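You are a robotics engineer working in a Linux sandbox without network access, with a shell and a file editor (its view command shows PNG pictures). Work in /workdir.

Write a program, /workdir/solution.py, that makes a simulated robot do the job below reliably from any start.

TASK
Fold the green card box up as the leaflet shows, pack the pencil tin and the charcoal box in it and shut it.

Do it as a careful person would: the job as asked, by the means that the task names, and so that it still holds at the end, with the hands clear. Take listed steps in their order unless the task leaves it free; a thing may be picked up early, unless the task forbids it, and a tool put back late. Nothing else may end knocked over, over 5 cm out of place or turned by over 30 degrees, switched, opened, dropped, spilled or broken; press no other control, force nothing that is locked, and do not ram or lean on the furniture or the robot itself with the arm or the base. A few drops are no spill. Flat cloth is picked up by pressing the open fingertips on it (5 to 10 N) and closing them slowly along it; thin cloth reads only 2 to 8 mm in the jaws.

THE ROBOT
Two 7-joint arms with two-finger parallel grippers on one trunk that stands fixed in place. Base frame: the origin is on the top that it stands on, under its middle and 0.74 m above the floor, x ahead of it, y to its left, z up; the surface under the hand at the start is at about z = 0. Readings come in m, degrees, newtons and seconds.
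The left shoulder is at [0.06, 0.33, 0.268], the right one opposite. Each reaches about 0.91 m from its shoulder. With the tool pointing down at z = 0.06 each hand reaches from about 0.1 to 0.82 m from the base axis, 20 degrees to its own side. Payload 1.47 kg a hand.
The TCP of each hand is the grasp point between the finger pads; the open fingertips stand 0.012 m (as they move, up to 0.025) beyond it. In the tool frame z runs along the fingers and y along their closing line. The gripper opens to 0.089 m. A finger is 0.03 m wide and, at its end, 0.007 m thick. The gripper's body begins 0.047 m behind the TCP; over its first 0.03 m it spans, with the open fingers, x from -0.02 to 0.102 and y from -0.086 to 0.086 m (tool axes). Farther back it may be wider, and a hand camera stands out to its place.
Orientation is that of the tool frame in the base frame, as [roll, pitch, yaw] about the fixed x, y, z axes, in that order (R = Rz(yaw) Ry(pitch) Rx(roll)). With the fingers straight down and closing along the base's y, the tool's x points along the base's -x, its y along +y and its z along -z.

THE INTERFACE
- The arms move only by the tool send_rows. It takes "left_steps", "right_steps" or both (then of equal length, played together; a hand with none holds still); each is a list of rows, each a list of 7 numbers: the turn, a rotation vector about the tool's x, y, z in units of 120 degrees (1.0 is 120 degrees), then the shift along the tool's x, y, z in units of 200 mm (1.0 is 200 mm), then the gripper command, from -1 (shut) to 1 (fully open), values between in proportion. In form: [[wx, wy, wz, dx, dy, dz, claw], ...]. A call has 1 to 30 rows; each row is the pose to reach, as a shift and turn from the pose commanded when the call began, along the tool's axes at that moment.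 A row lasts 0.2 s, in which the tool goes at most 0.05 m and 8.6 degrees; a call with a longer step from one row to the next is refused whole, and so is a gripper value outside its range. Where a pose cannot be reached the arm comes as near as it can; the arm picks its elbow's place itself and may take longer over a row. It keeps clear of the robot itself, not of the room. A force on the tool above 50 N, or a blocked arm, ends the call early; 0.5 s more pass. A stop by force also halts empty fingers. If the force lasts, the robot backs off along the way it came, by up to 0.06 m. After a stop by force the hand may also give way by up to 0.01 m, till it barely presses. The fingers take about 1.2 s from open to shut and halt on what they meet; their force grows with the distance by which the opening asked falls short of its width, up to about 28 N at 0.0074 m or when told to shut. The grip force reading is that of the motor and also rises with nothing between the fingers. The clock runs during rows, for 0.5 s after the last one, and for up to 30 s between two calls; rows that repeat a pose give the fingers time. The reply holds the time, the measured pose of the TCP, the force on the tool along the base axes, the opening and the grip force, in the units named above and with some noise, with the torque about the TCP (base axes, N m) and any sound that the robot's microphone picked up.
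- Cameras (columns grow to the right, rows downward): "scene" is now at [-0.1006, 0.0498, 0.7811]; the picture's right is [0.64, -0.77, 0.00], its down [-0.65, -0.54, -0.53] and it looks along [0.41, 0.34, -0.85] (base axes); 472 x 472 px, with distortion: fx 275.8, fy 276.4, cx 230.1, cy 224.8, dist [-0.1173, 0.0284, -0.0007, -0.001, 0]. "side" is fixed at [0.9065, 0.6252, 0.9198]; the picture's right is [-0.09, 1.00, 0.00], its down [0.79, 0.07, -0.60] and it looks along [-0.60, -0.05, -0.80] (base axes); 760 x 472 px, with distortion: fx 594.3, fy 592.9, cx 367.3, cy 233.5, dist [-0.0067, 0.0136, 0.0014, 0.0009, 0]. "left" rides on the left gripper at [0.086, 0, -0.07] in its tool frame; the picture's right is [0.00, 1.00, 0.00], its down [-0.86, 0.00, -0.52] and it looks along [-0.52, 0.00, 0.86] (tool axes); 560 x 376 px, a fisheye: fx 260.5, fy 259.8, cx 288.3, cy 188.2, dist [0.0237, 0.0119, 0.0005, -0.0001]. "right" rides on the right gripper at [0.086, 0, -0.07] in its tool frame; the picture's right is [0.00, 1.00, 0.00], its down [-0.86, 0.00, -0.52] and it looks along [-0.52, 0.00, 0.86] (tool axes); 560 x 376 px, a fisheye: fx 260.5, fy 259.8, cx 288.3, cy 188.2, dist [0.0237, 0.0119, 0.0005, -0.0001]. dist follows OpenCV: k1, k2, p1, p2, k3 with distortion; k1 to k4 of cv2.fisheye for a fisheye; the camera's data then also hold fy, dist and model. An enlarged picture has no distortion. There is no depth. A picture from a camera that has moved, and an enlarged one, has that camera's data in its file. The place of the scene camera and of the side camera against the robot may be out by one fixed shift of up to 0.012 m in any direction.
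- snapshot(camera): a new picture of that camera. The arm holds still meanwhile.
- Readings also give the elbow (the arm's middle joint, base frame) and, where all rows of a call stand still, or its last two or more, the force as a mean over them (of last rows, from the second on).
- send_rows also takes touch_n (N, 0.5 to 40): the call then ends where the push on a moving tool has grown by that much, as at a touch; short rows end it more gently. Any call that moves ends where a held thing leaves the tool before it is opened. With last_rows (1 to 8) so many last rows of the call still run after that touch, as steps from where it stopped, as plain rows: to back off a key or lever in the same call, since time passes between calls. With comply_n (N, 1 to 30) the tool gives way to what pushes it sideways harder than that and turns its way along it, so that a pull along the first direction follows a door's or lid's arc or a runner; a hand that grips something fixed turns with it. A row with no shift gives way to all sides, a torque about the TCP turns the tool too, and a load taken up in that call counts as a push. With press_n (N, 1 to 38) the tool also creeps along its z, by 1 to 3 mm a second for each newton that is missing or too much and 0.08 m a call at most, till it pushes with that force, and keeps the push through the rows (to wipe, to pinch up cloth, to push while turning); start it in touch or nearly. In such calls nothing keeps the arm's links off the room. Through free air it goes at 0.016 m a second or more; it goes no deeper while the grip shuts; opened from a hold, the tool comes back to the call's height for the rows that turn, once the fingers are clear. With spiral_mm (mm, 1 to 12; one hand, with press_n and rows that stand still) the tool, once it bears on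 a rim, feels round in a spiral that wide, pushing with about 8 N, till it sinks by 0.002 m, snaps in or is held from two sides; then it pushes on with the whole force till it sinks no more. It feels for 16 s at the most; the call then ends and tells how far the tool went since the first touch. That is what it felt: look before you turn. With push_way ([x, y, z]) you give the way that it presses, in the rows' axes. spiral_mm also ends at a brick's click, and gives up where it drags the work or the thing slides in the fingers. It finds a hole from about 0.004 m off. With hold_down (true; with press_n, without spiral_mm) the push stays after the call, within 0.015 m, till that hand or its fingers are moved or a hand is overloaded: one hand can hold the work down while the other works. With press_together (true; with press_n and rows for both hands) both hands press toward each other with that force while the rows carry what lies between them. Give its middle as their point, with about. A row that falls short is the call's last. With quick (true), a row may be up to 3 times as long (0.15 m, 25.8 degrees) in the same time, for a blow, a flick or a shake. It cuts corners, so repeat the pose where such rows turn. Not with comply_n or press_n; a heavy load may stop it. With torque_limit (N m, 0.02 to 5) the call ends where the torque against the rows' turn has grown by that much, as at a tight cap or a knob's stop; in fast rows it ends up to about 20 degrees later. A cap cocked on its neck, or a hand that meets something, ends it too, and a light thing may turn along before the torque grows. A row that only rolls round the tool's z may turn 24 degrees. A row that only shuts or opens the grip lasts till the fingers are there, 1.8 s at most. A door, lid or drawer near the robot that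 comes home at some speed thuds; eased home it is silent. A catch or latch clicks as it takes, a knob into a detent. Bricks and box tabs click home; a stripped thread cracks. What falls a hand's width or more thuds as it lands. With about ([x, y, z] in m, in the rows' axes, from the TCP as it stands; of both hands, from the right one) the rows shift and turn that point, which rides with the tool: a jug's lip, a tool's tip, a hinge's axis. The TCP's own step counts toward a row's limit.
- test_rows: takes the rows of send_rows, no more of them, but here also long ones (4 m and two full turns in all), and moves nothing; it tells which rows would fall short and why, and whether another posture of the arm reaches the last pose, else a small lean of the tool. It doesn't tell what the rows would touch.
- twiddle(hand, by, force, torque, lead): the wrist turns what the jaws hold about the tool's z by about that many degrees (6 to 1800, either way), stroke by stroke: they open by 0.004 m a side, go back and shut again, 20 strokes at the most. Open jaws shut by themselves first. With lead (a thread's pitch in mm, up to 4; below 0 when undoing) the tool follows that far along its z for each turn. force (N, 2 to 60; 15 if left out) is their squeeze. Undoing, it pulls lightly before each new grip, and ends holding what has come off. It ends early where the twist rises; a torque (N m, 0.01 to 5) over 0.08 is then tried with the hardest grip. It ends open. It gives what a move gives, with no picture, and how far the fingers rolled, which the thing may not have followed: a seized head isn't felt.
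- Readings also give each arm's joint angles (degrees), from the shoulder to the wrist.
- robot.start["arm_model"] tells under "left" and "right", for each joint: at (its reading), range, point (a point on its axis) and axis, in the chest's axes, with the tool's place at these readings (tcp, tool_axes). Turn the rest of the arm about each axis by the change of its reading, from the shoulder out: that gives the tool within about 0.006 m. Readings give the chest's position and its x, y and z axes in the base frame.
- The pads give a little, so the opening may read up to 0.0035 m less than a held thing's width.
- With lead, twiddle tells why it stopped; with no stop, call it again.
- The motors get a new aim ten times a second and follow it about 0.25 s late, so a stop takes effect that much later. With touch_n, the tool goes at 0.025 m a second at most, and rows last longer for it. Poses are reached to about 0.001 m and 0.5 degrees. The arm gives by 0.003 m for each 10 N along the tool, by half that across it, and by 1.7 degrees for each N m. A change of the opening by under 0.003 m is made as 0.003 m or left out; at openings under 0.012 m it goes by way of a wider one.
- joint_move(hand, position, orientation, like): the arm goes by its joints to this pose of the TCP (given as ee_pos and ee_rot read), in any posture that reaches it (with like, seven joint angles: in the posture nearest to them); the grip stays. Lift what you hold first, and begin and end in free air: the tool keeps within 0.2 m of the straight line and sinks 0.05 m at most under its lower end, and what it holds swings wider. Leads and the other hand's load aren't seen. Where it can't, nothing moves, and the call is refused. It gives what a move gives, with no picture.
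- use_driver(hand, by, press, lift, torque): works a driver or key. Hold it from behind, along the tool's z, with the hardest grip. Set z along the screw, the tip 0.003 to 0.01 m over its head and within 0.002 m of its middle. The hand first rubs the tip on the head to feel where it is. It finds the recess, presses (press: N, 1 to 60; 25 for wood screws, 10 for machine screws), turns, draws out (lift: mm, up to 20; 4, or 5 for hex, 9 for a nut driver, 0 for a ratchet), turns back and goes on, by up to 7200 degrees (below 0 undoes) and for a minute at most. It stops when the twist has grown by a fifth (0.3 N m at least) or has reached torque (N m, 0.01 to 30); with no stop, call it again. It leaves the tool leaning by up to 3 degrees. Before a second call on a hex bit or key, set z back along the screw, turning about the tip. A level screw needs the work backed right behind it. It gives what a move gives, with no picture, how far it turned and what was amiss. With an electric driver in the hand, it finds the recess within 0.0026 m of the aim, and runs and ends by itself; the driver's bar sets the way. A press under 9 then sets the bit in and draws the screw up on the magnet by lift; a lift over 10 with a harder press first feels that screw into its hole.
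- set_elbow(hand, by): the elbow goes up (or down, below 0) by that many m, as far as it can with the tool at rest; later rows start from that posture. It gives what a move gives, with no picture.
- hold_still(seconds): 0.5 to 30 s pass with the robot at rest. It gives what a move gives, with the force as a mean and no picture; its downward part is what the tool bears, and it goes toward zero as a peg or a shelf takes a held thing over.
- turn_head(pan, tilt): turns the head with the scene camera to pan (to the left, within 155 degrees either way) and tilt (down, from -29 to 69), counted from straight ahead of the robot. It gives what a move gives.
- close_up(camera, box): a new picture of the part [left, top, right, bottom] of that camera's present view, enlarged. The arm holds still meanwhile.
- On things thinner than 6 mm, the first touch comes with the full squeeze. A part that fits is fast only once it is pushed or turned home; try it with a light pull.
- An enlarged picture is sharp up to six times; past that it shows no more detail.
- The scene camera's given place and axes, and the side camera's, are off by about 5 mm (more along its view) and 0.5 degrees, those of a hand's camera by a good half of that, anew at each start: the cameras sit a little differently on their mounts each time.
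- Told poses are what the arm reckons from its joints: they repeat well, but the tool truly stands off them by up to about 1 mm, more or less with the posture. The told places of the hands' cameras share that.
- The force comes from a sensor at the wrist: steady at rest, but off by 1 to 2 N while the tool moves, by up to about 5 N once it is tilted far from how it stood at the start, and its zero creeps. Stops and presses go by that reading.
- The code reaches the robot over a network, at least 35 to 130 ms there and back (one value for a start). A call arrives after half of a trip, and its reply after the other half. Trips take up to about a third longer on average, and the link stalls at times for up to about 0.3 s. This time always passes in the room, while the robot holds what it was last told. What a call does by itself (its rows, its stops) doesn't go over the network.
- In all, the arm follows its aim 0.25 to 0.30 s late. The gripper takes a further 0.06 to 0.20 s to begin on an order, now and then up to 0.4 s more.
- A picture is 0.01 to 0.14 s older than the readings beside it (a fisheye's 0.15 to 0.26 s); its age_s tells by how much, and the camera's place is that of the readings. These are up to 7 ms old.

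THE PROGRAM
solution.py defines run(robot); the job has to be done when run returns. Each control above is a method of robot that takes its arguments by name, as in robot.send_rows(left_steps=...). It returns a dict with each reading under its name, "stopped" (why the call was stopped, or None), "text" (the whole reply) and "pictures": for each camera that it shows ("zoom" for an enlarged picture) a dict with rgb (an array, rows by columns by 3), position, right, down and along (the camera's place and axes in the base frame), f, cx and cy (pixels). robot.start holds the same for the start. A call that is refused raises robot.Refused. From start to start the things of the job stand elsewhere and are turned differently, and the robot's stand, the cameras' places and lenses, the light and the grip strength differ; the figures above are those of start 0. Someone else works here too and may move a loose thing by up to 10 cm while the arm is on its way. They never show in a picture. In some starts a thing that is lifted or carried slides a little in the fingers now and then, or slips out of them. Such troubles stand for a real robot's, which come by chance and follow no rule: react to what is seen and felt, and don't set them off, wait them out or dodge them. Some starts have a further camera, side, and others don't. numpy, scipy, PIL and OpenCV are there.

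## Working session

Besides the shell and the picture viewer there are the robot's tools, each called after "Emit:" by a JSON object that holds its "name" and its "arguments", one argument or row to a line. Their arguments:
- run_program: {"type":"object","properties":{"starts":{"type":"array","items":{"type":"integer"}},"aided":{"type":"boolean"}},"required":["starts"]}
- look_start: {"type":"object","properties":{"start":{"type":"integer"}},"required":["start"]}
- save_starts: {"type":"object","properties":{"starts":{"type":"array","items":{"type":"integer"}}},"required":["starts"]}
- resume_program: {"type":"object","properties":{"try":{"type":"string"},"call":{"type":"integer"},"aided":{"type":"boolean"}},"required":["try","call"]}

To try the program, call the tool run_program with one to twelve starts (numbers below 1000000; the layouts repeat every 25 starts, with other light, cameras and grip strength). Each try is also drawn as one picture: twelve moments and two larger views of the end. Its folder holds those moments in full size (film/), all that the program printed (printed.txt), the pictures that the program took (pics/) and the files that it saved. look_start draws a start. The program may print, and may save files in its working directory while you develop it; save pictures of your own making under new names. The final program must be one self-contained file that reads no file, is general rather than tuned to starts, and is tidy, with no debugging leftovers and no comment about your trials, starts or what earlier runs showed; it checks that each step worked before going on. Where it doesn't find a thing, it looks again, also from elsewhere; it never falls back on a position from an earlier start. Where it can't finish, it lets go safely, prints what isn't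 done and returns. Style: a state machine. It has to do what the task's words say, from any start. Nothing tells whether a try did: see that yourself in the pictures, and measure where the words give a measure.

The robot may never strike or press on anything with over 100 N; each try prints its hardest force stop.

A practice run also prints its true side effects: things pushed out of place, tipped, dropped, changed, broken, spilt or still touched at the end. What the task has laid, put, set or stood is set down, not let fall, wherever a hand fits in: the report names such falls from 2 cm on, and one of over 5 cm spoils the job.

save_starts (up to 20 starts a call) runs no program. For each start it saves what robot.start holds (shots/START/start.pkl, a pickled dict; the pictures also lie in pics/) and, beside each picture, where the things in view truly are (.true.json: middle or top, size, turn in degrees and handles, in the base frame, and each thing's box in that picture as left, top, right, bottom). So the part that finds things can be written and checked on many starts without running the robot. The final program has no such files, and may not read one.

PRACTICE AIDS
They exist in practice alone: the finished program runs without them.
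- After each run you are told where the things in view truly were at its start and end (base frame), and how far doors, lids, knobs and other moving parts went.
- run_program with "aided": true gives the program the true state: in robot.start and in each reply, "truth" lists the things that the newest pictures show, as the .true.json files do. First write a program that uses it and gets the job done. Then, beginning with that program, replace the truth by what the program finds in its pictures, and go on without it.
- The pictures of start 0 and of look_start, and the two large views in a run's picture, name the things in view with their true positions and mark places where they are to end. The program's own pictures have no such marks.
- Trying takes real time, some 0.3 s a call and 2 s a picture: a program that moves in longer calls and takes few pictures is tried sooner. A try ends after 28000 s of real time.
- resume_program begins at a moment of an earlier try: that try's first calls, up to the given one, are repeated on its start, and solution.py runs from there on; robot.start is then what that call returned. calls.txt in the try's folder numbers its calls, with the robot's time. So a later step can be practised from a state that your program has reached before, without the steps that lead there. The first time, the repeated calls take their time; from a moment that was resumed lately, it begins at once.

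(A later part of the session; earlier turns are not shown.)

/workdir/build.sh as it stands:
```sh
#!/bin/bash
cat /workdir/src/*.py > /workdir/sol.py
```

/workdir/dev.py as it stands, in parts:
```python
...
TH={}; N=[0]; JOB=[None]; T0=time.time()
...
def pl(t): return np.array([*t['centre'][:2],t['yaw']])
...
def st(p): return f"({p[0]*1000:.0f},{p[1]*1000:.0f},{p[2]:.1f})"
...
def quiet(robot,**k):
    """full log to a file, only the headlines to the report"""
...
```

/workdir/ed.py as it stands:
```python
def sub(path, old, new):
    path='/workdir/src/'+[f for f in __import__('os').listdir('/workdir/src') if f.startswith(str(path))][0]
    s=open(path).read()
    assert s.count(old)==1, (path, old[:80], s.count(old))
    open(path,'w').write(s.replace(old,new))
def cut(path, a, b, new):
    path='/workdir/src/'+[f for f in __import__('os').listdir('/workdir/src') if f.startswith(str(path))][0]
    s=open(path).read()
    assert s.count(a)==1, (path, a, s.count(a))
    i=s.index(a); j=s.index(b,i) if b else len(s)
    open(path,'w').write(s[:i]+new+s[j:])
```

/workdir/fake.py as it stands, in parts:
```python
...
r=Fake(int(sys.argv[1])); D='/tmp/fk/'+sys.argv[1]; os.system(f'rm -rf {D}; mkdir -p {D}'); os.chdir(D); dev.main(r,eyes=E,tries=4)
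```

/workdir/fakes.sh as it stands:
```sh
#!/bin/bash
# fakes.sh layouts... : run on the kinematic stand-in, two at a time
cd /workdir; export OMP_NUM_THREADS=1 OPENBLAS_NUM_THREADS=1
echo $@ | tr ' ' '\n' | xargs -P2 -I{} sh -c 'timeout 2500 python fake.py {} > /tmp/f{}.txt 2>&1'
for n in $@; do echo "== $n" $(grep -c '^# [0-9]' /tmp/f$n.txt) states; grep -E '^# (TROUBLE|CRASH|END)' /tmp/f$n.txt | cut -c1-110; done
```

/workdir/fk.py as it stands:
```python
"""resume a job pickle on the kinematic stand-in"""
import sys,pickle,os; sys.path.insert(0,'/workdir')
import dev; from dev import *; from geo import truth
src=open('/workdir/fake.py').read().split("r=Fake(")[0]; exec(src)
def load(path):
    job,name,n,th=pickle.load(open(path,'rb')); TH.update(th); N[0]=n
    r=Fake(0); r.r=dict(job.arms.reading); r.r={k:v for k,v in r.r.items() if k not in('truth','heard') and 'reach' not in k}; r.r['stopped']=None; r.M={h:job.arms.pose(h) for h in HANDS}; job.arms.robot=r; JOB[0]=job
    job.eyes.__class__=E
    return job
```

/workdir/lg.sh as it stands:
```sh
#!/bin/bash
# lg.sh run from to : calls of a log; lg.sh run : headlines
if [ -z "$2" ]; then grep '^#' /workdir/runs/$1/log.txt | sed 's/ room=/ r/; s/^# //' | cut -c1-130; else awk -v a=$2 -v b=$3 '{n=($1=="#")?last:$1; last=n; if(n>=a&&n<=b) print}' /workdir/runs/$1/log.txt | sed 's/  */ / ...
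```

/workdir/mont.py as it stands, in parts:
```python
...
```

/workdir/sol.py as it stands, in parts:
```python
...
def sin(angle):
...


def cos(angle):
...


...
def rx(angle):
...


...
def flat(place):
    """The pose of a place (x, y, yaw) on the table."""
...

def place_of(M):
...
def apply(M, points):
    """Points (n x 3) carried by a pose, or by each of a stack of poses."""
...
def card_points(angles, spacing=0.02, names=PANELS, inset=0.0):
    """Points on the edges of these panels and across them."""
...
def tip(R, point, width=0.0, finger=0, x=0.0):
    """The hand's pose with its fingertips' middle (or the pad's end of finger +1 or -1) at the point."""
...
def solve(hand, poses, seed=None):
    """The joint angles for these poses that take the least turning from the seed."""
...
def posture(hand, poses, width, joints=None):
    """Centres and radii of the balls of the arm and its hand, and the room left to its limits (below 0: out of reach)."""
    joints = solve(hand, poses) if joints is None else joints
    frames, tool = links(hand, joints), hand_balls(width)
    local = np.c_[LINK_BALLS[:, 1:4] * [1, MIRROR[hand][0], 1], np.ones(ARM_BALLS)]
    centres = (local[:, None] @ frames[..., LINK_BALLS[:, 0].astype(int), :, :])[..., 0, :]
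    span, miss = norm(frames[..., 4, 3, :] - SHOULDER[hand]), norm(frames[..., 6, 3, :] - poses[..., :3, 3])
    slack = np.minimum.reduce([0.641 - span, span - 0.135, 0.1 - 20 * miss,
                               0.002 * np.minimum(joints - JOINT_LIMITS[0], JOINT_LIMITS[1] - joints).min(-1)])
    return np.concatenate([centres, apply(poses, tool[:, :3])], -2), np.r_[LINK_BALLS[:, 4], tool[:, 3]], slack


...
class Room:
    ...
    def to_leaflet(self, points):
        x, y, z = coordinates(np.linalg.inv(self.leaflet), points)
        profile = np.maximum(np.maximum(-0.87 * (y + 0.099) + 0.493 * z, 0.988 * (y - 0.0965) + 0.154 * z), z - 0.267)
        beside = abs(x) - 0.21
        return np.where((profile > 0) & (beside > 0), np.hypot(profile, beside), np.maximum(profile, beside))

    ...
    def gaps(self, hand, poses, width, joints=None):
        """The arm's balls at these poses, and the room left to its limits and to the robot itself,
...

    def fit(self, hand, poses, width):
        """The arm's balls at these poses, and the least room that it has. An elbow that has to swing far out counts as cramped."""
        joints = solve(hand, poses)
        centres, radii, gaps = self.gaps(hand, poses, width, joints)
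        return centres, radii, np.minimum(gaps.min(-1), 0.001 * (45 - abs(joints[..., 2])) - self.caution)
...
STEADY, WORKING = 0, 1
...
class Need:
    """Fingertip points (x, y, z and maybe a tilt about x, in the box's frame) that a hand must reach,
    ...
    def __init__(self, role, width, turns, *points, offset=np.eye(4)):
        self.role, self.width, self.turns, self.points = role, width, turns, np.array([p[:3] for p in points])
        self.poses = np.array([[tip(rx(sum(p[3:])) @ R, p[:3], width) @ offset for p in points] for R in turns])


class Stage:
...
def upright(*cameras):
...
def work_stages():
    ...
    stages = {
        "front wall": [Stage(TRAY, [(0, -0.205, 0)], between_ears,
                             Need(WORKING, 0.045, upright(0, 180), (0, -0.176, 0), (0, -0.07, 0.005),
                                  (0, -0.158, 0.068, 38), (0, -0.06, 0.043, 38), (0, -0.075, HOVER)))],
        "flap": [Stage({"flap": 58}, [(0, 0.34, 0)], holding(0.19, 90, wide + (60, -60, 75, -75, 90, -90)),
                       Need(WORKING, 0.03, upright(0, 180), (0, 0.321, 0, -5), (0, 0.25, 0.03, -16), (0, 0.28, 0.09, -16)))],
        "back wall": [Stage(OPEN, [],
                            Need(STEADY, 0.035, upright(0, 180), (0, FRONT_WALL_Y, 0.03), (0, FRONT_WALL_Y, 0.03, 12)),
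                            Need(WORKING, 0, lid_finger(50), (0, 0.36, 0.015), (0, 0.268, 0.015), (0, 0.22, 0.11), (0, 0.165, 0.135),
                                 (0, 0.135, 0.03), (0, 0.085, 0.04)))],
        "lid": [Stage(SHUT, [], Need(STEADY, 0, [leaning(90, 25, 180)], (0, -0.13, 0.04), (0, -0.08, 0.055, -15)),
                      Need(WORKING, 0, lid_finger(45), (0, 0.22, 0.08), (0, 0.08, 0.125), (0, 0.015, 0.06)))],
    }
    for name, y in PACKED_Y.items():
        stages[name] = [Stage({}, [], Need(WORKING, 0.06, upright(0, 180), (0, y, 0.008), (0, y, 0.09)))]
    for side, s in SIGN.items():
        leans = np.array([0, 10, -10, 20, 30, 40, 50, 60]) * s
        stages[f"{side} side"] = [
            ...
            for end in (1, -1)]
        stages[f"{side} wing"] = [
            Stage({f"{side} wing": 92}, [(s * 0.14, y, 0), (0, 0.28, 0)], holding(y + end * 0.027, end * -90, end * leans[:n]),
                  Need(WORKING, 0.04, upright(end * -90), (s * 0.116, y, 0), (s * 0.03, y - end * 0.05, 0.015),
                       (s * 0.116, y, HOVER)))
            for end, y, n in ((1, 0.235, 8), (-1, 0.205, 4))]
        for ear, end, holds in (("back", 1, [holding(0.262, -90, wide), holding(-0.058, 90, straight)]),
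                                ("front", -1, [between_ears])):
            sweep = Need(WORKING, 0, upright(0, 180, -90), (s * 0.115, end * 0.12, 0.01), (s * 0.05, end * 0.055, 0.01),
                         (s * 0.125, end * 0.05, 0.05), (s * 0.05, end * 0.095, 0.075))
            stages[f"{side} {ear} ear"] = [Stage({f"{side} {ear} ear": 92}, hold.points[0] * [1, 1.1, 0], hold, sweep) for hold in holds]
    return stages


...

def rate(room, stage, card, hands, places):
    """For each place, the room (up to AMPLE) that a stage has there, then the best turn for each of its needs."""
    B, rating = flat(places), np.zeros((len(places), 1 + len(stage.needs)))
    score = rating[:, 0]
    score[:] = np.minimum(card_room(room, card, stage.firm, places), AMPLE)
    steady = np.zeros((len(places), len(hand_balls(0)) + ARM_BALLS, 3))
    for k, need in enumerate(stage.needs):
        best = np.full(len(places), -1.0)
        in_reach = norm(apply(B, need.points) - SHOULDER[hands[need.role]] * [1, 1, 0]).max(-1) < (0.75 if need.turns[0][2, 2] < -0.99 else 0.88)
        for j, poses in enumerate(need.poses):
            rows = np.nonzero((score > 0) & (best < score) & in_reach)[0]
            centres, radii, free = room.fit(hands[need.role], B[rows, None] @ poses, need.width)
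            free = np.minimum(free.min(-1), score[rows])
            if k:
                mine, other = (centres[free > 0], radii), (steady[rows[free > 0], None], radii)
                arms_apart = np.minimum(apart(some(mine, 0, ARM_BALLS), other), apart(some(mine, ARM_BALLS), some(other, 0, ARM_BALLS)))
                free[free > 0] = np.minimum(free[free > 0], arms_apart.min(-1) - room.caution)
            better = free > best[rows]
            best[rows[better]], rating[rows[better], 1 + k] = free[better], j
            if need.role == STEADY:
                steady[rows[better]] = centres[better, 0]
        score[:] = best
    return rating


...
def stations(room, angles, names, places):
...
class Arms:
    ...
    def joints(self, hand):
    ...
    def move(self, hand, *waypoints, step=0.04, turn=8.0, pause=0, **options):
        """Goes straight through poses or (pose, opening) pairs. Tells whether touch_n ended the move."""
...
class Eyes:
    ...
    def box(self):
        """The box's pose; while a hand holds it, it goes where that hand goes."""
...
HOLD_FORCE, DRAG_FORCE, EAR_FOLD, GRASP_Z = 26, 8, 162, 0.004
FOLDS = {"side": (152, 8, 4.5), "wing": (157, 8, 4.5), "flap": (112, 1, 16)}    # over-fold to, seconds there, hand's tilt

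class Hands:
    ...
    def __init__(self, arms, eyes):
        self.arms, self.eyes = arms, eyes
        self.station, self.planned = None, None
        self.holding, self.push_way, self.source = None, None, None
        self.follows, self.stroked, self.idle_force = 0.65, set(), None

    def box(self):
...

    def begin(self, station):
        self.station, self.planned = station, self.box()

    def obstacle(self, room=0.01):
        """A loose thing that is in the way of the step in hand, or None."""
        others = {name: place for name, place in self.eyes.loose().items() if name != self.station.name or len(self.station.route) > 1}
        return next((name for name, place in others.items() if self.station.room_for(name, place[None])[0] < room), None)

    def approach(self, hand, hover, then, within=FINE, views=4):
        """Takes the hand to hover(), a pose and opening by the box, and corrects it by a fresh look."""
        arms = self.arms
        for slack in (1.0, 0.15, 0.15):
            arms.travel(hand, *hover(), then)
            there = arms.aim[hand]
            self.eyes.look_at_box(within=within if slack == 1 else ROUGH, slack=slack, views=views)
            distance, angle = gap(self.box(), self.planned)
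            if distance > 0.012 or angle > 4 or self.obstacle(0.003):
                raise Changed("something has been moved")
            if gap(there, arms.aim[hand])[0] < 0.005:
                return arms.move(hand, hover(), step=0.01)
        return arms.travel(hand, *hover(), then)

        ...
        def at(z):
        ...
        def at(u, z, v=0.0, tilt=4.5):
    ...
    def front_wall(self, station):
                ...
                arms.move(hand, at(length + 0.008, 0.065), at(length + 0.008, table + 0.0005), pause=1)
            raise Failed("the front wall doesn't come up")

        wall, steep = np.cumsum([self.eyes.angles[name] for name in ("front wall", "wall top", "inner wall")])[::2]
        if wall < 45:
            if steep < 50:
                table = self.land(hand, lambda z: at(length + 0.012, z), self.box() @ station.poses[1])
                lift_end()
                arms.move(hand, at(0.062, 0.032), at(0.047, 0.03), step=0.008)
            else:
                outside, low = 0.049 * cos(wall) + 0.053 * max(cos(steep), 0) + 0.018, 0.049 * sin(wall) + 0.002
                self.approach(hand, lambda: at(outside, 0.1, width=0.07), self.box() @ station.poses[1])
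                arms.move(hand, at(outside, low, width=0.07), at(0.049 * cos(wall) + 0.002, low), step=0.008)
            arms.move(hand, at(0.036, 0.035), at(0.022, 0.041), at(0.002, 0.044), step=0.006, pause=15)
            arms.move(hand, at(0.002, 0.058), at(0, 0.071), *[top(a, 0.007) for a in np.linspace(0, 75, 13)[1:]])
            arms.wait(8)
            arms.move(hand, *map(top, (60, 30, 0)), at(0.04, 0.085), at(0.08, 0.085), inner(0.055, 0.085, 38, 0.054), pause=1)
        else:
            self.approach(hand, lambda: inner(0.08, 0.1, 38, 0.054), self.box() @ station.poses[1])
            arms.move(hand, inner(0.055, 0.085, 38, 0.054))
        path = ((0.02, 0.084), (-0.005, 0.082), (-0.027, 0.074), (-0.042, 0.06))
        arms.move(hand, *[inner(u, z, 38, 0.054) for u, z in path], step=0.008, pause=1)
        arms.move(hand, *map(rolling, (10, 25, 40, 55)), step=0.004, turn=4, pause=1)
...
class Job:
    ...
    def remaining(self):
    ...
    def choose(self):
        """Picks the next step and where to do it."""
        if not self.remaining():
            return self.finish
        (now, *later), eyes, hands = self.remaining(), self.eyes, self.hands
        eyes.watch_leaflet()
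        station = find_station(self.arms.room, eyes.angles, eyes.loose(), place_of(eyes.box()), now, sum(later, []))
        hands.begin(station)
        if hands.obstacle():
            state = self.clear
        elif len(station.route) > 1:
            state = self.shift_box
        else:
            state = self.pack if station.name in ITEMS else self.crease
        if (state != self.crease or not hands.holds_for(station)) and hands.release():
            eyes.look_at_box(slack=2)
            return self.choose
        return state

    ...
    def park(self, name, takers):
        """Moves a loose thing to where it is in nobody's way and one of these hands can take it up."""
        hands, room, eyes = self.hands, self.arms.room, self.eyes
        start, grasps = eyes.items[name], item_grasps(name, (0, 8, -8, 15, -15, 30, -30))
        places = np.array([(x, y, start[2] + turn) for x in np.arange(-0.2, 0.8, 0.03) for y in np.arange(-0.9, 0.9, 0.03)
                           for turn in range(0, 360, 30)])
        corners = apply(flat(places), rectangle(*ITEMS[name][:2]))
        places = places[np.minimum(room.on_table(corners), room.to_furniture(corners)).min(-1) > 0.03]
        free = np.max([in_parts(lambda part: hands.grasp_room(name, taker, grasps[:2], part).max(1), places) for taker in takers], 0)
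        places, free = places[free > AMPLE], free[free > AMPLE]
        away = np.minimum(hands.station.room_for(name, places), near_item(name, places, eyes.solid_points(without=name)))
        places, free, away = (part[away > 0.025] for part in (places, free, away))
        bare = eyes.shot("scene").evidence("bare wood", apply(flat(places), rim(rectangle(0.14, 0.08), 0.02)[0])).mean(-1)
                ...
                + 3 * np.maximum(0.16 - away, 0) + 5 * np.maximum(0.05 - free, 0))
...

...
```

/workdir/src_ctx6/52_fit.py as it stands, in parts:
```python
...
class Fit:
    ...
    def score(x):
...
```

```bash
cd /workdir; export OMP_NUM_THREADS=1 OPENBLAS_NUM_THREADS=1; cat > /tmp/e.py <<'EOF'
from ed import *
sub(60,'''                arms.move(hand, at(0.062, 0.032), at(0.047, 0.03), step=0.008)
''','''                rise = [(0.062, 0.032), (0.047, 0.03), (0.036, 0.035)]
''')
sub(60,'''                outside, low = 0.049 * cos(wall) + 0.053 * max(cos(steep), 0) + 0.018, 0.049 * sin(wall) + 0.002
                self.approach(hand, lambda: at(outside, 0.1, width=0.07), self.box() @ station.poses[1])
                arms.move(hand, at(outside, low, width=0.07), at(0.049 * cos(wall) + 0.002, low), step=0.008)
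            arms.move(hand, at(0.036, 0.035), at(0.022, 0.041), at(0.002, 0.044), step=0.006, pause=15)
''','''                outside = 0.049 * cos(wall) + 0.053 * max(cos(steep), 0) + 0.018
                rise = [(0.049 * cos(a) - 0.005, 0.002 + 0.046 * sin(a)) for a in np.linspace(max(wall, 0), 45, 5)]
                self.approach(hand, lambda: at(outside, 0.1, width=0.07), self.box() @ station.poses[1])
                arms.move(hand, at(outside, rise[0][1], width=0.07), at(outside, rise[0][1]), step=0.008)
            arms.move(hand, *[at(u, z) for u, z in rise], at(0.022, 0.041), at(0.002, 0.044), step=0.006, pause=15)
''')
sub(30,'''        self.poses = np.array([[tip(rx(sum(p[3:])) @ R, p[:3], width) @ offset for p in points] for R in turns])
''','''        self.poses = np.array([[tip(rx(sum(p[3:])) @ R, p[:3], width) @ offset for p in points] for R in turns])
        self.tilts = any(len(p) > 3 for p in points)
''')
sub(30,'''            centres, radii, free = room.fit(hands[need.role], B[rows, None] @ poses, need.width)
            free = np.minimum(free.min(-1), score[rows])
''','''            joints = solve(hands[need.role], B[rows, None] @ poses)
            centres, radii, free = room.fit(hands[need.role], B[rows, None] @ poses, need.width, joints)
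            free = np.minimum(np.minimum(free.min(-1), wrist_room(joints) if need.tilts else 1), score[rows])
''')
sub(30,'''def rate(room,''','''def wrist_room(joints):
    """A wrist that passes its straight position on the way through these postures flips over, unless it is hardly turned aside."""
    passes = joints[..., 5].min(-1) * joints[..., 5].max(-1) < 0
    return np.where(passes, 0.001 * (32 - abs(joints[..., 4]).max(-1)), 1)


def rate(room,''')
sub(20,'''    def fit(self, hand, poses, width):''','''    def fit(self, hand, poses, width, joints=None):''')
sub(20,'''        joints = solve(hand, poses)
        centres, radii, gaps''','''        joints = solve(hand, poses) if joints is None else joints
        centres, radii, gaps''')
sub(30,'''            sweep = Need(WORKING, 0, upright(0, 180, -90), (s * 0.115, end * 0.12, 0.01), (s * 0.05, end * 0.055, 0.01),
                         (s * 0.125, end * 0.05, 0.05), (s * 0.05, end * 0.095, 0.075))''','''            sweep = Need(WORKING, 0, upright(0, 180, -90), (s * 0.135, end * 0.1, 0.01), (s * 0.105, end * 0.125, 0.01),
                         (s * 0.05, end * 0.055, 0.01), (s * 0.125, end * 0.05, 0.05), (s * 0.05, end * 0.095, 0.075))''')
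sub(60,'''        self.follows, self.stroked, self.idle_force = 0.65, set(), None
''','''        self.follows, self.stroked, self.idle_force, self.berth = 0.65, set(), None, BERTHS[0]
''')
sub(60,'''FOLDS = {''','''BERTHS = (0.012, 0.03, 0.005)    # how far loose things are to be from the work: at first, and after failures
FOLDS = {''')
sub(60,'''    def obstacle(self, room=0.01):''','''    def obstacle(self, grace=0.0):''')
sub(60,'''place[None])[0] < room), None)''','''place[None])[0] < self.berth - grace), None)''')
sub(60,'''self.obstacle(0.003)''','''self.obstacle(0.008)''')
sub(70,'''        hands.begin(station)
        if hands.obstacle():''','''        hands.begin(station, BERTHS[self.failures % len(BERTHS)])
        if hands.obstacle():''')
sub(60,'''    def begin(self, station):
        self.station, self.planned = station, self.box()''','''    def begin(self, station, berth=BERTHS[0]):
        self.station, self.planned, self.berth = station, self.box(), berth''')
sub(60,'''        self.follows, self.stroked, self.idle_force, self.berth = 0.65, set(), None, BERTHS[0]
''','''        self.follows, self.stroked, self.idle_force = 0.65, set(), None
''')
sub(60,'''        self.station, self.planned = None, None
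''','''        self.station, self.planned, self.berth = None, None, None
''')
sub(70,'''(part[away > 0.025] for part''','''(part[away > hands.berth + 0.015] for part''')
EOF
python /tmp/e.py; ./build.sh; python t_env.py /tmp/fk/10/job_002.pkl 2>&1 | tail -30;  python t_res.py runs/082_start130/job_631.pkl "front wall" | grep '^#' | cut -c1-130
```

```text
right side 9 land:1659 [149.  20.  15.] 0.015
left side 10 land:1659 [-149.   20.   15.] 0.015
left back ear 10 ear:1737 [-135.  100.   27.] 0.015
right back ear 10 ear:1737 [135. 100.  27.] 0.015
right front ear 11 ear:1737 [ 135. -100.   27.] 0.015
left front ear 11 ear:1737 [-135. -100.   27.] 0.015
front wall 11 land:1659 [  -0. -198.   15.] 0.015
left wing 10 land:1659 [-137.  235.   15.] 0.015
right wing 10 land:1659 [137. 235.  15.] 0.015
flap 13 land:1659 [ -0. 337.  16.] 0.015
back wall 2 back_wall:1833 [  4. 349.  26.] 0.015
pencil tin 26 grip:827 [ -0. -51.  15.] 0.015
charcoal box -15 set_down:2004 [160. 477.  16.] 0.015
charcoal box 30 grip:827 [ 0. 65. 15.] 0.015
# shift_box  front wall right 24 (400,-88,-179.8) -> (320,-182,-337.3) {'pencil tin': '(21,814,28.6)', 'charcoal box': '(338,715,9
# crease  front wall right 24 (320,-182,22.7) -> (320,-182,22.7) {'pencil tin': '(21,814,28.6)', 'charcoal box': '(338,715,90.0)'}
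# END [['right wing', 'left wing'], ['flap'], ['back wall'], ['pencil tin'], ['charcoal box'], ['lid']]
```

```bash
cd /workdir; ./lg.sh 082_start156 | cut -c1-120 | grep -n -B3 -A1 "LEAFLET.*moved (-\?[1-9]" | head -40; for r in 077_start124 077_start128; do ./lg.sh $r | cut -c1-120 | grep -B3 "LEAFLET.*moved (-\?[1-9]" | head -8; done
```

```text
29-OK back wall 41 true 90
30-LEAFLET 553 moved (0,0,-0.0) err (-47,-4,-2.0) updated
31-553 t=940 pack  [pencil tin] v0 by left r24 at (422,561,159.2)
32:LEAFLET 576 moved (-38,-4,-2.0) err (-9,-0,-0.0) 
33-576 t=982 pack  [charcoal box] v0 by left r24 at (422,560,159.2)
34-TROUBLE at 644 in pack: the charcoal box has been moved
35:LEAFLET 652 moved (-38,-4,-2.0) err (0,-2,-1.0) updated
36-652 t=1087 pack  [charcoal box] v0 by left r24 at (423,563,159.3)
OK left side 87 true 88
106 t=184 crease  [left back ear] v0 by left r19 at (386,499,136.5)
OK left back ear 93 true 93
LEAFLET 137 moved (-1,4,1.0) err (8,-1,0.3) updated
--
233 t=382 crease  [front wall] v0 by left r20 at (383,497,136.7)
OK front wall 90 true 89
277 t=474 shift_box  [right wing] v0 by left r24 at (381,495,136.6) -> (461,509,114.1)
OK back wall 44 true 90
LEAFLET 573 moved (0,0,-0.0) err (-43,1,-2.8) updated
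573 t=1009 pack  [pencil tin] v0 by left r24 at (322,503,155.2)
LEAFLET 623 moved (-36,-4,-3.0) err (-7,4,0.2) 
```

```bash
cd /workdir; ./lg.sh 082_start156 | grep -B3 "OK back wall" | cut -c1-130; ./lg.sh 082_start156 518 553 150 | grep -v "snap\|trk\|ERR" | cut -c1-130;  ./lg.sh 077_start128 | grep -B3 "OK back wall" | cut -c1-130
```

```text
OK flap 55 true 58
481 t=822 shift_box  [back wall] v0 by right r11 at (576,499,128.7) -> (422,559,158.7)
494 t=848 crease  [back wall] v0 by right r12 at (421,559,158.6)
OK back wall 41 true 90
 518 t=879 set_ go<travel:924 
 519 t=880 go<travel:924 r tip=[-29.2 376.7 163.7] F=[-0.7 1.1 -0.5] w=0.0 O=[0 0 0] 
 520 t=881 set_ go<travel:924 
 521 t=883 go<travel:924 r tip=[-24.3 369.8 165.6] F=[-0.6 1. -0.7] w=0.0 O=[0 1 1] 
 522 t=884 set_ go<travel:924 
 523 t=885 go<travel:924 r tip=[-16.5 382.7 167.4] F=[-0.7 1.3 -0.9] w=0.0 el=44 O=[0 1 0] 
 524 t=886 set_ go<travel:924 
 525 t=887 go<travel:924 r tip=[-17. 383. 168.7] F=[-0.5 1.3 -0.7] w=0.0 el=45 O=[0 0 0] 
 526 t=888 set_ go<travel:924 
 527 t=889 go<travel:924 r tip=[-17.1 380.7 155.6] F=[-0.7 1.3 -0.9] w=0.0 O=[0 1 0] 
 528 t=890 set_ go<travel:924 
 529 t=892 go<travel:924 r tip=[-8.1 374.5 162.4] F=[-0.7 1.3 -0.6] w=0.0 el=41 O=[0 1 0] 
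 530 t=892 set_ go<travel:924 
 531 t=894 go<travel:924 r tip=[-5.1 371.1 174.5] F=[-0.5 1.4 -0.9] w=0.0 el=44 O=[0 0 0] 
 532 t=895 set_ go<travel:924 
 533 t=898 go<travel:924 r tip=[-11.5 362.4 117.3] F=[-0.9 1.7 -0.5] w=0.0 el=107 O=[0 0 0] 
 534 t=900 set_ go<travel:924 
 535 t=901 go<travel:924 r tip=[-1.7 360. 100.5] F=[-0.7 1.7 -0.4] w=0.0 O=[0 1 0] 
 536 t=902 hold go<travel:924 r tip=[-2.1 360.2 99.5] F=[-0.9 1.7 -0.4] w=0.0 O=[0 1 0] 
 537 t=904 go<travel:924 r tip=[0.8 360.1 100.6] F=[-0.5 1.6 -0.5] w=0.0 O=[0 0 0] 
 540 t=906 approach<back_wall:1595 r tip=[1.3 359.8 100.5] F=[-0.7 1.5 -0.8] w=0.0 O=[0 1 0] 
 541 t=908 back_wall:1807 l tip=[1.4 -84.7 32.2] F=[-0.2 0.9 -0.5] w=9.7 
 542 t=912 back_wall:1808 r tip=[0.6 359.9 15.6] F=[-0.6 1.6 -0.6] w=0.0 O=[0 1 0] 
 543 t=914 back_wall:1810 r tip=[1.1 268.1 15.5] F=[-0.8 2.5 -0.5] w=0.0 O=[0 0 -1] F=66
 544 t=915 back_wall:1811 l tip=[2.6 -78.9 29.3] F=[-0.6 -0.8 -0.2] w=9.7 F=65 L=8
 545 t=922 back_wall:1814 r tip=[0.8 142.3 53.4] F=[-1. 2.2 -1.] w=0.0 O=[0 0 0] BW=40 L=29
 546 t=925 back_wall:1814 r tip=[0.6 84.8 40.7] F=[-0.6 5. 0.1] w=0.0 O=[0 -3 0] BW=90 L=18
 547 t=933 hold back_wall:1815 r tip=[0.6 84.8 40.7] F=[-0.7 5. 0.] w=0.0 O=[0 -3 0] 
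 548 t=936 back_wall:1816 r tip=[0.9 260.2 120.6] F=[-0.9 1.8 -0.8] w=0.0 O=[0 0 0] F=57 L=17
 549 t=938 leave_wall<back_wall:1869 l tip=[2.2 -78.3 29.8] F=[-0.3 0.4 0.5] w=34.8 IW=96
 550 t=940 leave_wall<back_wall:1870 l tip=[2. -78.4 95.1] F=[-0.1 0.5 0.3] w=34.8 
# OK back wall 41 true 90
# LEAFLET 553 moved (0,0,-0.0) err (-47,-4,-2.0) updated
# 553 t=940 pack [pencil tin] v0 by left room=24 at (422,561,159.2)
OK flap 61 true 59
532 t=927 shift_box  [back wall] v0 by right r17 at (482,579,147.8) -> (322,505,155.3)
545 t=952 crease  [back wall] v0 by right r17 at (322,505,155.3)
OK back wall 44 true 90
```

```bash
cd /workdir; export OMP_NUM_THREADS=1 OPENBLAS_NUM_THREADS=1; ./lg.sh 082_start156 494 517 150 | grep -v "snap\|trk\|ERR" | cut -c1-130; ls runs/082_start156/pics | awk -F_ '$1>=490 && $1<=556' | grep png | tr '\n' ' '; ls runs/082_start156/job_4[89]*; cat d_map.py; head -c 600 runs/082_start156/calls.txt; cat > /tmp/l.py <<'EOF'
import sys; sys.path.insert(0,'/workdir')
from fk import *
job=load(os.path.abspath(sys.argv[1])); e=job.eyes; room=job.arms.room
(now,*later)=job.remaining(); S=max(stations(room,e.angles,now,place_of(e.box())[None]),key=lambda s:s.room)
print('leaflet',st(place_of(room.leaflet)),'true',st(pl(TH['leaflet'])),'in box frame',st(place_of(np.linalg.inv(e.box())@room.leaflet)))
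for k,h in enumerate(S.hands): print(h,np.round(room.gaps(h,e.box()@S.poses[k],0)[2]*1000))
for bw,l in((0,0),(20,10),(40,29),(60,20),(90,18)):
    print(bw,round(room.to_leaflet(apply(e.box(),card_points({**e.angles,'back wall':bw,'lid':l}))).min()*1000))
EOF
python /tmp/l.py runs/082_start156/job_493.pkl; python /tmp/l.py runs/077_start128/job_544.pkl
```

```text
# 494 t=848 crease [back wall] v0 by right room=12 at (421,559,158.6)
 495 t=850 go<travel:924 l tip=[0.2 -78.7 89.6] F=[-0.2 0.2 0.] w=34.8 
 498 t=852 approach<take_wall:1595 l tip=[-0.5 -78.5 89.7] F=[-0.2 0.5 0.4] w=34.8 
 499 t=855 take_wall<back_wall:1859 l tip=[0.4 -78.8 29.9] F=[-0.4 0.5 0.3] w=34.8 
 500 t=858 take_wall<back_wall:1862 l tip=[0.6 -78.7 29.] F=[-0.3 0.3 0.3] w=9.7 IW=97
 501 t=860 go<travel:924 r tip=[-69.7 308.9 133.9] F=[-0.7 1. -0.2] w=0.0 el=45 O=[0 0 0] 
 502 t=861 set_ go<travel:924 
 503 t=862 go<travel:924 r tip=[-61.1 329.7 135.5] F=[-0.8 1.4 -0.2] w=0.0 O=[0 0 1] 
 504 t=863 set_ go<travel:924 
 505 t=864 go<travel:924 r tip=[-66.3 333.4 145.4] F=[-0.5 0.9 -0.5] w=0.0 O=[-1 0 0] 
 506 t=865 set_ go<travel:924 
 507 t=866 go<travel:924 r tip=[-51.9 338.6 136.3] F=[-0.7 1.3 -0.1] w=0.0 el=46 O=[0 0 1] 
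 508 t=867 set_ go<travel:924 
 509 t=868 go<travel:924 r tip=[-29.8 339.4 147.4] F=[-0.9 0.9 -0.6] w=0.0 el=40 O=[0 0 0] 
 510 t=869 set_ go<travel:924 
 511 t=871 go<travel:924 r tip=[-10. 339.1 152.9] F=[-0.5 1.1 -0.9] w=0.0 O=[0 1 0] 
 512 t=872 set_ go<travel:924 
 513 t=874 go<travel:924 r tip=[-6.5 387.4 158.3] F=[-0.2 1.1 -0.7] w=0.0 el=41 O=[0 0 1] 
 514 t=874 set_ go<travel:924 
 515 t=876 go<travel:924 r tip=[-14.2 380.6 152.6] F=[-0.7 1.1 -0.2] w=0.0 O=[0 1 0] 
 516 t=877 set_ go<travel:924 
 517 t=878 go<travel:924 r tip=[-14.2 379.5 160.7] F=[-0.7 1.2 -0.7] w=0.0 O=[0 1 0] 
499_left.png 500_right.png 516_left.png 517_right.png 518_scene.png 522_left.png 523_right.png 524_scene.png 527_left.png 528_right.png 535_left.png 536_right.png 537_scene.png 539_left.png 540_right.png runs/082_start156/job_480.pkl
runs/082_start156/job_493.pkl
"""d_map.py job.pkl stage... : where each stage has room (best over yaw), and the places that can be slid to"""
from fk import *
job=load(sys.argv[1]); room,e=job.arms.room,job.eyes; room.caution=0
if os.environ.get('ENDS'): room.covers(np.array([[.2,float(y),0] for y in os.environ['ENDS'].split(',')]))
res=.0028; X,Y=(-.15,.66),(-room.ends[1]-.05,-room.ends[0]+.05)
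px=lambda P:np.int32(np.stack([(Y[1]-P[...,1])/res,(X[1]-P[...,0])/res],-1))
def base():
    im=np.full((int((X[1]-X[0])/res),int((Y[1]-Y[0])/res),3),255,np.uint8)
    T=np.linalg.inv(room.table); cv2.polylines(im,[px(apply(T,[(room.ends[0],0,0),(room.ends[1],0,0),(room.ends[1],room.depth,0),(room.ends[0],room.depth,0)]))],True,(0,0,0))
    return im
def top(im,text):
    cv2.polylines(im,[px(apply(room.leaflet,rectangle(.42,.193)))],True,(0,0,255),2); cv2.polylines(im,[px(apply(room.leaflet,LEAFLET[[1,2]]))],False,(0,0,255),1)
    for c,r in((SHOULDER['left'],.068),(SHOULDER['right'],.068),(np.zeros(3),.055)): cv2.circle(im,tuple(px(c).tolist()),int(r/res),(120,120,120),-1)
    for n,p in e.loose().items(): cv2.polylines(im,[px(apply(flat(p),rectangle(*ITEMS[n][:2])))],True,(255,0,0),2)
    for p in px(apply(e.box(),card_points(e.angles,.02))): cv2.circle(im,tuple(p.tolist()),1,(170,220,170),-1)
    cv2.putText(im,text,(5,20),0,.6,(0,0,0),1); return im
places=np.array([(x,y,a) for x in np.arange(-.05,.62,.03) for y in np.arange(-.9,.9,.03) for a in range(-180,180,15)])
places=places[(room.on_table(places*[1,1,0])>.05)&(room.to_leaflet(places*[1,1,0])>.08)]
out=[]
for name in sys.argv[2:]:
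    im=base()
    if name=='map':
        A=Map(room,e.angles,e.loose(),e.place,1.1,195 if len(wall_grips(e.angles)) else 120); P=A.places; v=np.where(np.isfinite(A.cost),.024,-1); k=np.nonzero(v>0)[0]
    else:
        ang={**e.angles,**({'left side':88,'right side':88} if 'ear' in name else {}),**(TRAY if name in('front wall','flap','back wall','lid') or 'wing' in name else {})}
        P=places; v=np.max([s.rooms for s in stations(room,ang,[name],P)],0); k=np.nonzero(v>0)[0]
    for i in k[np.argsort(v[k])]:
        c=(0,120,0) if v[i]>.018 else (0,160,255) if v[i]>.01 else (255,120,255)
        cv2.line(im,tuple(px(P[i]*[1,1,0]).tolist()),tuple(px(apply(flat(P[i]),[(0,.014,0)])[0]).tolist()),c,1)
    out.append(top(im,name))
out+=[0*out[0]]*(-len(out)%3)
cv2.imwrite('/tmp/a.png',np.vstack([np.hstack(out[i:i+3]) for i in range(0,len(out),3)]))
1 1.6 s send_rows
2 2.6 s send_rows
3 2.7 s snapshot
4 2.8 s snapshot
5 2.9 s snapshot
6 9.2 s send_rows
7 11.2 s send_rows
8 12.1 s set_elbow
9 13.2 s hold_still
10 14.4 s send_rows
11 14.5 s snapshot
12 18.4 s send_rows
13 18.5 s snapshot
14 19.4 s snapshot
15 21.8 s send_rows
16 22.8 s set_elbow
17 23.8 s hold_still
18 25.0 s send_rows
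19 28.2 s send_rows
20 29.4 s send_rows
21 31.6 s send_rows
22 33.6 s send_rows
23 34.7 s hold_still
24 34.8 s snapshot
25 34.8 s snapshot
26 36.1 s send_rows
27 39.9 s send_rows
28 41.1 s send_rows
29 43.8 s send_rows
30 46.2 s send_rows
31 47.4 s send_rows
leaflet (449,122,-142.5) true (447,120,-143.0) in box frame (-186,397,58.9)
left [[ 78. 246. 291. 402. 440. 542.]
 [ 91. 274. 293. 403. 401. 549.]]
right [[ 36.  13.  28. 120. 266. 172.]
 [ 62.  61.  13.  97. 300. 191.]
 [ 91.  73.  79. 159. 314. 185.]
 [ 92.  76. 115. 148. 329. 185.]
 [ 59.  57.  77.  84. 341. 203.]
 [ 12.  67. 104.  37. 356. 188.]]
0 41
20 98
40 128
60 130
90 130
leaflet (494,208,-143.8) true (487,208,-144.0) in box frame (-281,199,60.9)
left [[ 87. 175. 253. 370. 532. 555.]
 [ 88. 207. 254. 370. 492. 556.]]
right [[ 14.  36.  30. 180. 226. 125.]
 [ 40.  38.  12. 139. 258. 113.]
 [ 75.  70.  51. 154. 264.  79.]
 [ 94.  52.  47. 136. 281.  76.]
 [ 81.  68.  -0.  84. 295. 100.]
 [ 91.  85.  24.  59. 311. 106.]]
0 28
20 84
40 111
60 111
90 111
```

```bash
cd /workdir; ls runs/082_start156/pics | awk -F_ '$1>=495 && $1<=560' | grep png | tr '\n' ' '; grep -n "snapshot" runs/082_start156/calls.txt | awk -F: '$1>=490 && $1<=560' | cut -d: -f2 | tr '\n' ';'; ls runs/082_start156/film; ls runs/077_start128/film
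```

```text
499_left.png 500_right.png 516_left.png 517_right.png 518_scene.png 522_left.png 523_right.png 524_scene.png 527_left.png 528_right.png 535_left.png 536_right.png 537_scene.png 539_left.png 540_right.png 492 847.7 s snapshot;493 847.8 s snapshot;494 848.2 s snapshot;496 850.5 s snapshot;497 850.5 s snapshot;538 903.9 s snapshot;539 903.9 s snapshot;551 940.1 s snapshot;552 940.2 s snapshot;553 942.6 s snapshot;558 949.2 s snapshot;00_0s.png
01_71s.png
02_145s.png
03_218s.png
04_354s.png
05_480s.png
06_585s.png
07_713s.png
08_848s.png
09_982s.png
10_1146s.png
11_1235s.png
00_0s.png
01_67s.png
02_108s.png
03_210s.png
04_354s.png
05_521s.png
06_595s.png
07_747s.png
08_915s.png
09_1011s.png
10_1091s.png
11_1211s.png
```

```bash
cd /workdir; ls runs/082_start156/pics | grep png | tail -62 | tr '\n' ' '; python mont.py /tmp/a.png 2 640 runs/082_start156/film/08_848s.png runs/082_start156/film/09_982s.png runs/077_start128/film/08_915s.png runs/077_start128/film/09_1011s.png
```

```text
410_left.png 411_scene.png 422_left.png 423_right.png 434_left.png 435_right.png 448_left.png 449_right.png 450_scene.png 456_left.png 457_right.png 458_scene.png 469_left.png 472_left.png 476_left.png 484_left.png 485_scene.png 489_left.png 499_left.png 500_right.png 516_left.png 517_right.png 518_scene.png 522_left.png 523_right.png 524_scene.png 527_left.png 528_right.png 535_left.png 536_right.png 537_scene.png 539_left.png 540_right.png 582_left.png 583_right.png 595_left.png 596_right.png 597_scene.png 602_left.png 612_left.png 613_right.png 619_left.png 620_scene.png 681_left.png 684_left.png 689_left.png 696_right.png 697_scene.png 702_left.png 717_left.png 723_left.png 724_scene.png 726_left.png 733_left.png 734_right.png 735_scene.png 737_left.png 738_right.png 745_left.png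 746_right.png 759_left.png 760_right.png 
```

View /tmp/a.png

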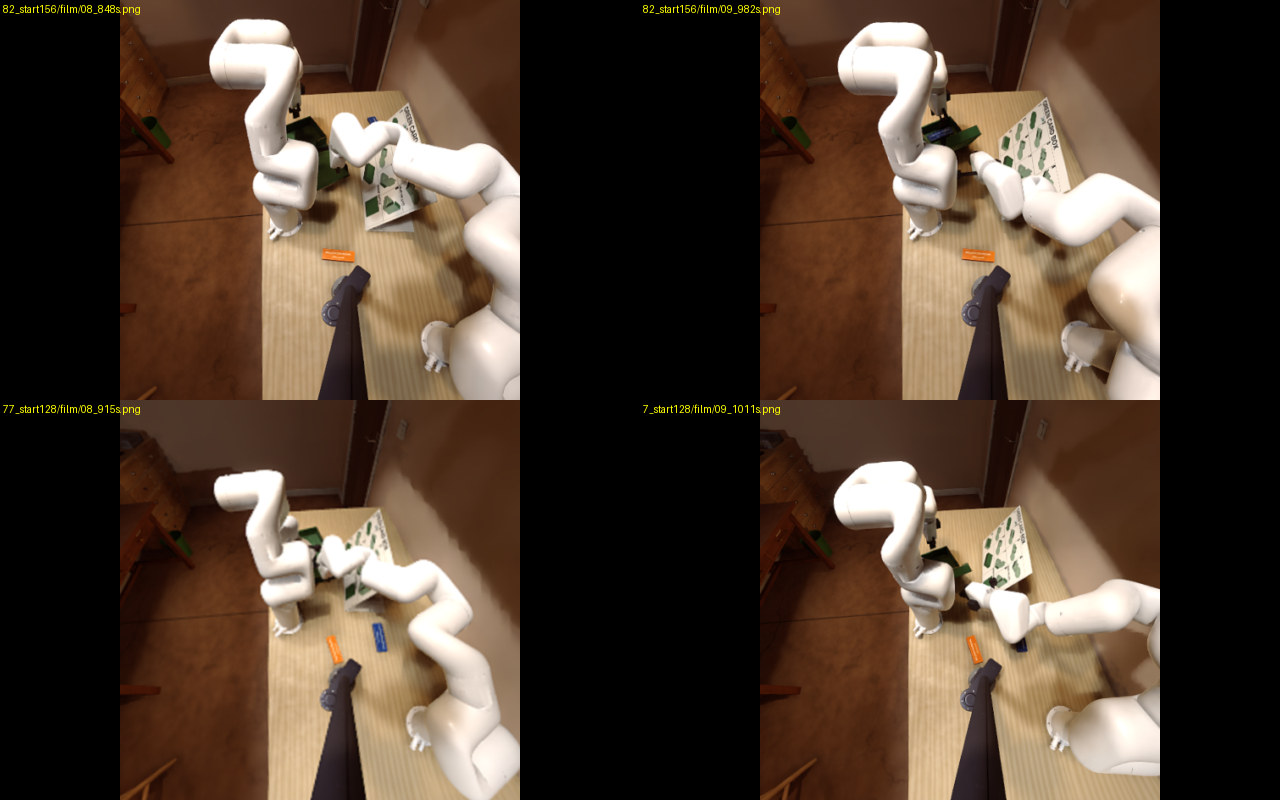

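```bash
cd /workdir; P=runs/082_start156/pics; python mont.py /tmp/a.png 2 560 $P/540_right.png $P/583_right.png $P/539_left.png $P/582_left.png; cat > /tmp/m.py <<'EOF'
import sys; sys.path.insert(0,'/workdir')
from fk import *
job=load(os.path.abspath(sys.argv[1])); e=job.eyes; room=job.arms.room
(now,*later)=job.remaining(); S=max(stations(room,e.angles,now,place_of(e.box())[None]),key=lambda s:s.room)
L=flat(pl(TH['leaflet'])); room.leaflet=L
print(TH['leaflet'])
h=S.hands[1]
for y,z in [(y,.015) for y in np.linspace(.36,.268,5)]+[(0.268, 0.03), (0.262, 0.055), (0.245, 0.085), (0.22, 0.11), (0.19, 0.13), (0.165, 0.135),(0.16, 0.1), (0.145, 0.06), (0.135, 0.03), (0.115, 0.033), (0.1, 0.038), (0.085, 0.04)]:
    M=e.box()@tip(S.turns[1],(0,y,z)); c,r,_=posture(h,M,0); d=room.to_leaflet(c)-r; i=np.argmin(d)
    print(round(y*1000),round(z*1000),i,round(d[i]*1000),np.round(apply(np.linalg.inv(L),c[i:i+1])[0]*1000),r[i])
EOF
python /tmp/m.py runs/082_start156/job_493.pkl; python /tmp/m.py runs/077_start128/job_544.pkl
```

```text
{'name': 'green card box leaflet', 'centre': [0.447, 0.12, 0.133], 'size': [0.42, 0.193, 0.265], 'yaw': -143.0, 'tilt': 0, 'foot_top_z': [0.0, 0.265]}
360 15 20 26 [ 137. -105.   95.] 0.026
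337 15 13 23 [266. -48. 123.] 0.036
314 15 13 9 [246. -60. 123.] 0.036
291 15 13 4 [225. -72. 123.] 0.036
268 15 13 11 [204. -83. 124.] 0.036
268 30 13 19 [204. -83. 139.] 0.036
262 55 13 34 [198. -87. 164.] 0.036
245 85 13 56 [181. -94. 194.] 0.036
220 110 13 78 [ 156. -105.  222.] 0.036
190 130 13 101 [ 126. -117.  245.] 0.036
165 135 13 114 [ 101. -129.  252.] 0.036
160 100 13 99 [  99. -132.  216.] 0.036
145 60 13 86 [  86. -140.  176.] 0.036
135 30 13 76 [  77. -145.  146.] 0.036
115 33 7 69 [293.  15. 358.] 0.054
100 38 7 55 [287.  19. 343.] 0.054
85 40 7 35 [281.  24. 321.] 0.054
{'name': 'green card box leaflet', 'centre': [0.487, 0.208, 0.133], 'size': [0.42, 0.193, 0.265], 'yaw': -144.0, 'tilt': 0, 'foot_top_z': [0.0, 0.265]}
360 15 18 25 [260. -45.  82.] 0.025
337 15 18 5 [240. -56.  82.] 0.025
314 15 18 -9 [220. -67.  82.] 0.025
291 15 18 -2 [200. -79.  82.] 0.025
268 15 18 8 [180. -90.  82.] 0.025
268 30 18 15 [180. -90.  97.] 0.025
262 55 18 30 [174. -93. 122.] 0.025
245 85 18 52 [ 159. -101.  152.] 0.025
220 110 13 45 [287.  -6. 215.] 0.036
190 130 13 39 [266. -24. 232.] 0.036
165 135 13 40 [250. -40. 235.] 0.036
160 100 13 24 [244. -41. 201.] 0.036
145 60 13 6 [232. -49. 161.] 0.036
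135 30 13 -7 [225. -54. 131.] 0.036
115 33 13 1 [209. -66. 133.] 0.036
100 38 13 11 [199. -75. 137.] 0.036
85 40 13 20 [188. -84. 138.] 0.036
```

View /tmp/a.png

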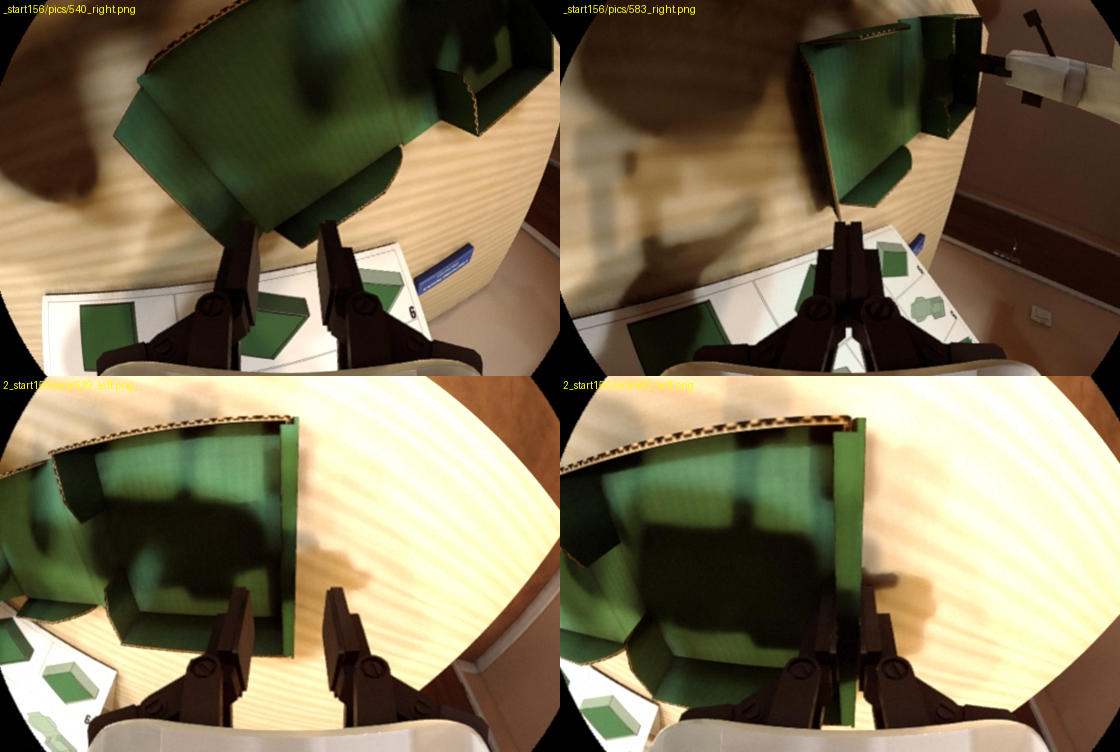

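```bash
cd /workdir; export OMP_NUM_THREADS=1 OPENBLAS_NUM_THREADS=1; cat > /tmp/e.py <<'EOF'
from ed import *
sub(30,'''(0, 0.36, 0.015), (0, 0.268, 0.015), (0, 0.22, 0.11), (0, 0.165, 0.135),
                                 (0, 0.135, 0.03), (0, 0.085, 0.04)))],''','''*[(0, y, 0.015) for y in (0.36, 0.33, 0.3, 0.268)],
                                 (0, 0.22, 0.11), (0, 0.165, 0.135), (0, 0.135, 0.03), (0, 0.11, 0.035), (0, 0.085, 0.04)))],''')
sub(20,'''beside = abs(x) - 0.21''','''beside = abs(x) - 0.215''')
EOF
python /tmp/e.py; ./build.sh
cat > solution.py <<'EOF'
import sys; sys.path.insert(0,'/workdir'); import dev
def hook(job): job.hands.berth=0.012
def run(robot): dev.quiet(robot,resume='/workdir/runs/082_start125/job_265.pkl',until='front wall',tries=3,hook=hook)
EOF
(nohup ./fakes.sh 0 1 2 6 7 8 9 10 11 12 13 14 15 16 17 18 19 20 21 22 24 5 > /tmp/fakes.txt 2>&1 &)
```

```text
(no output)
```

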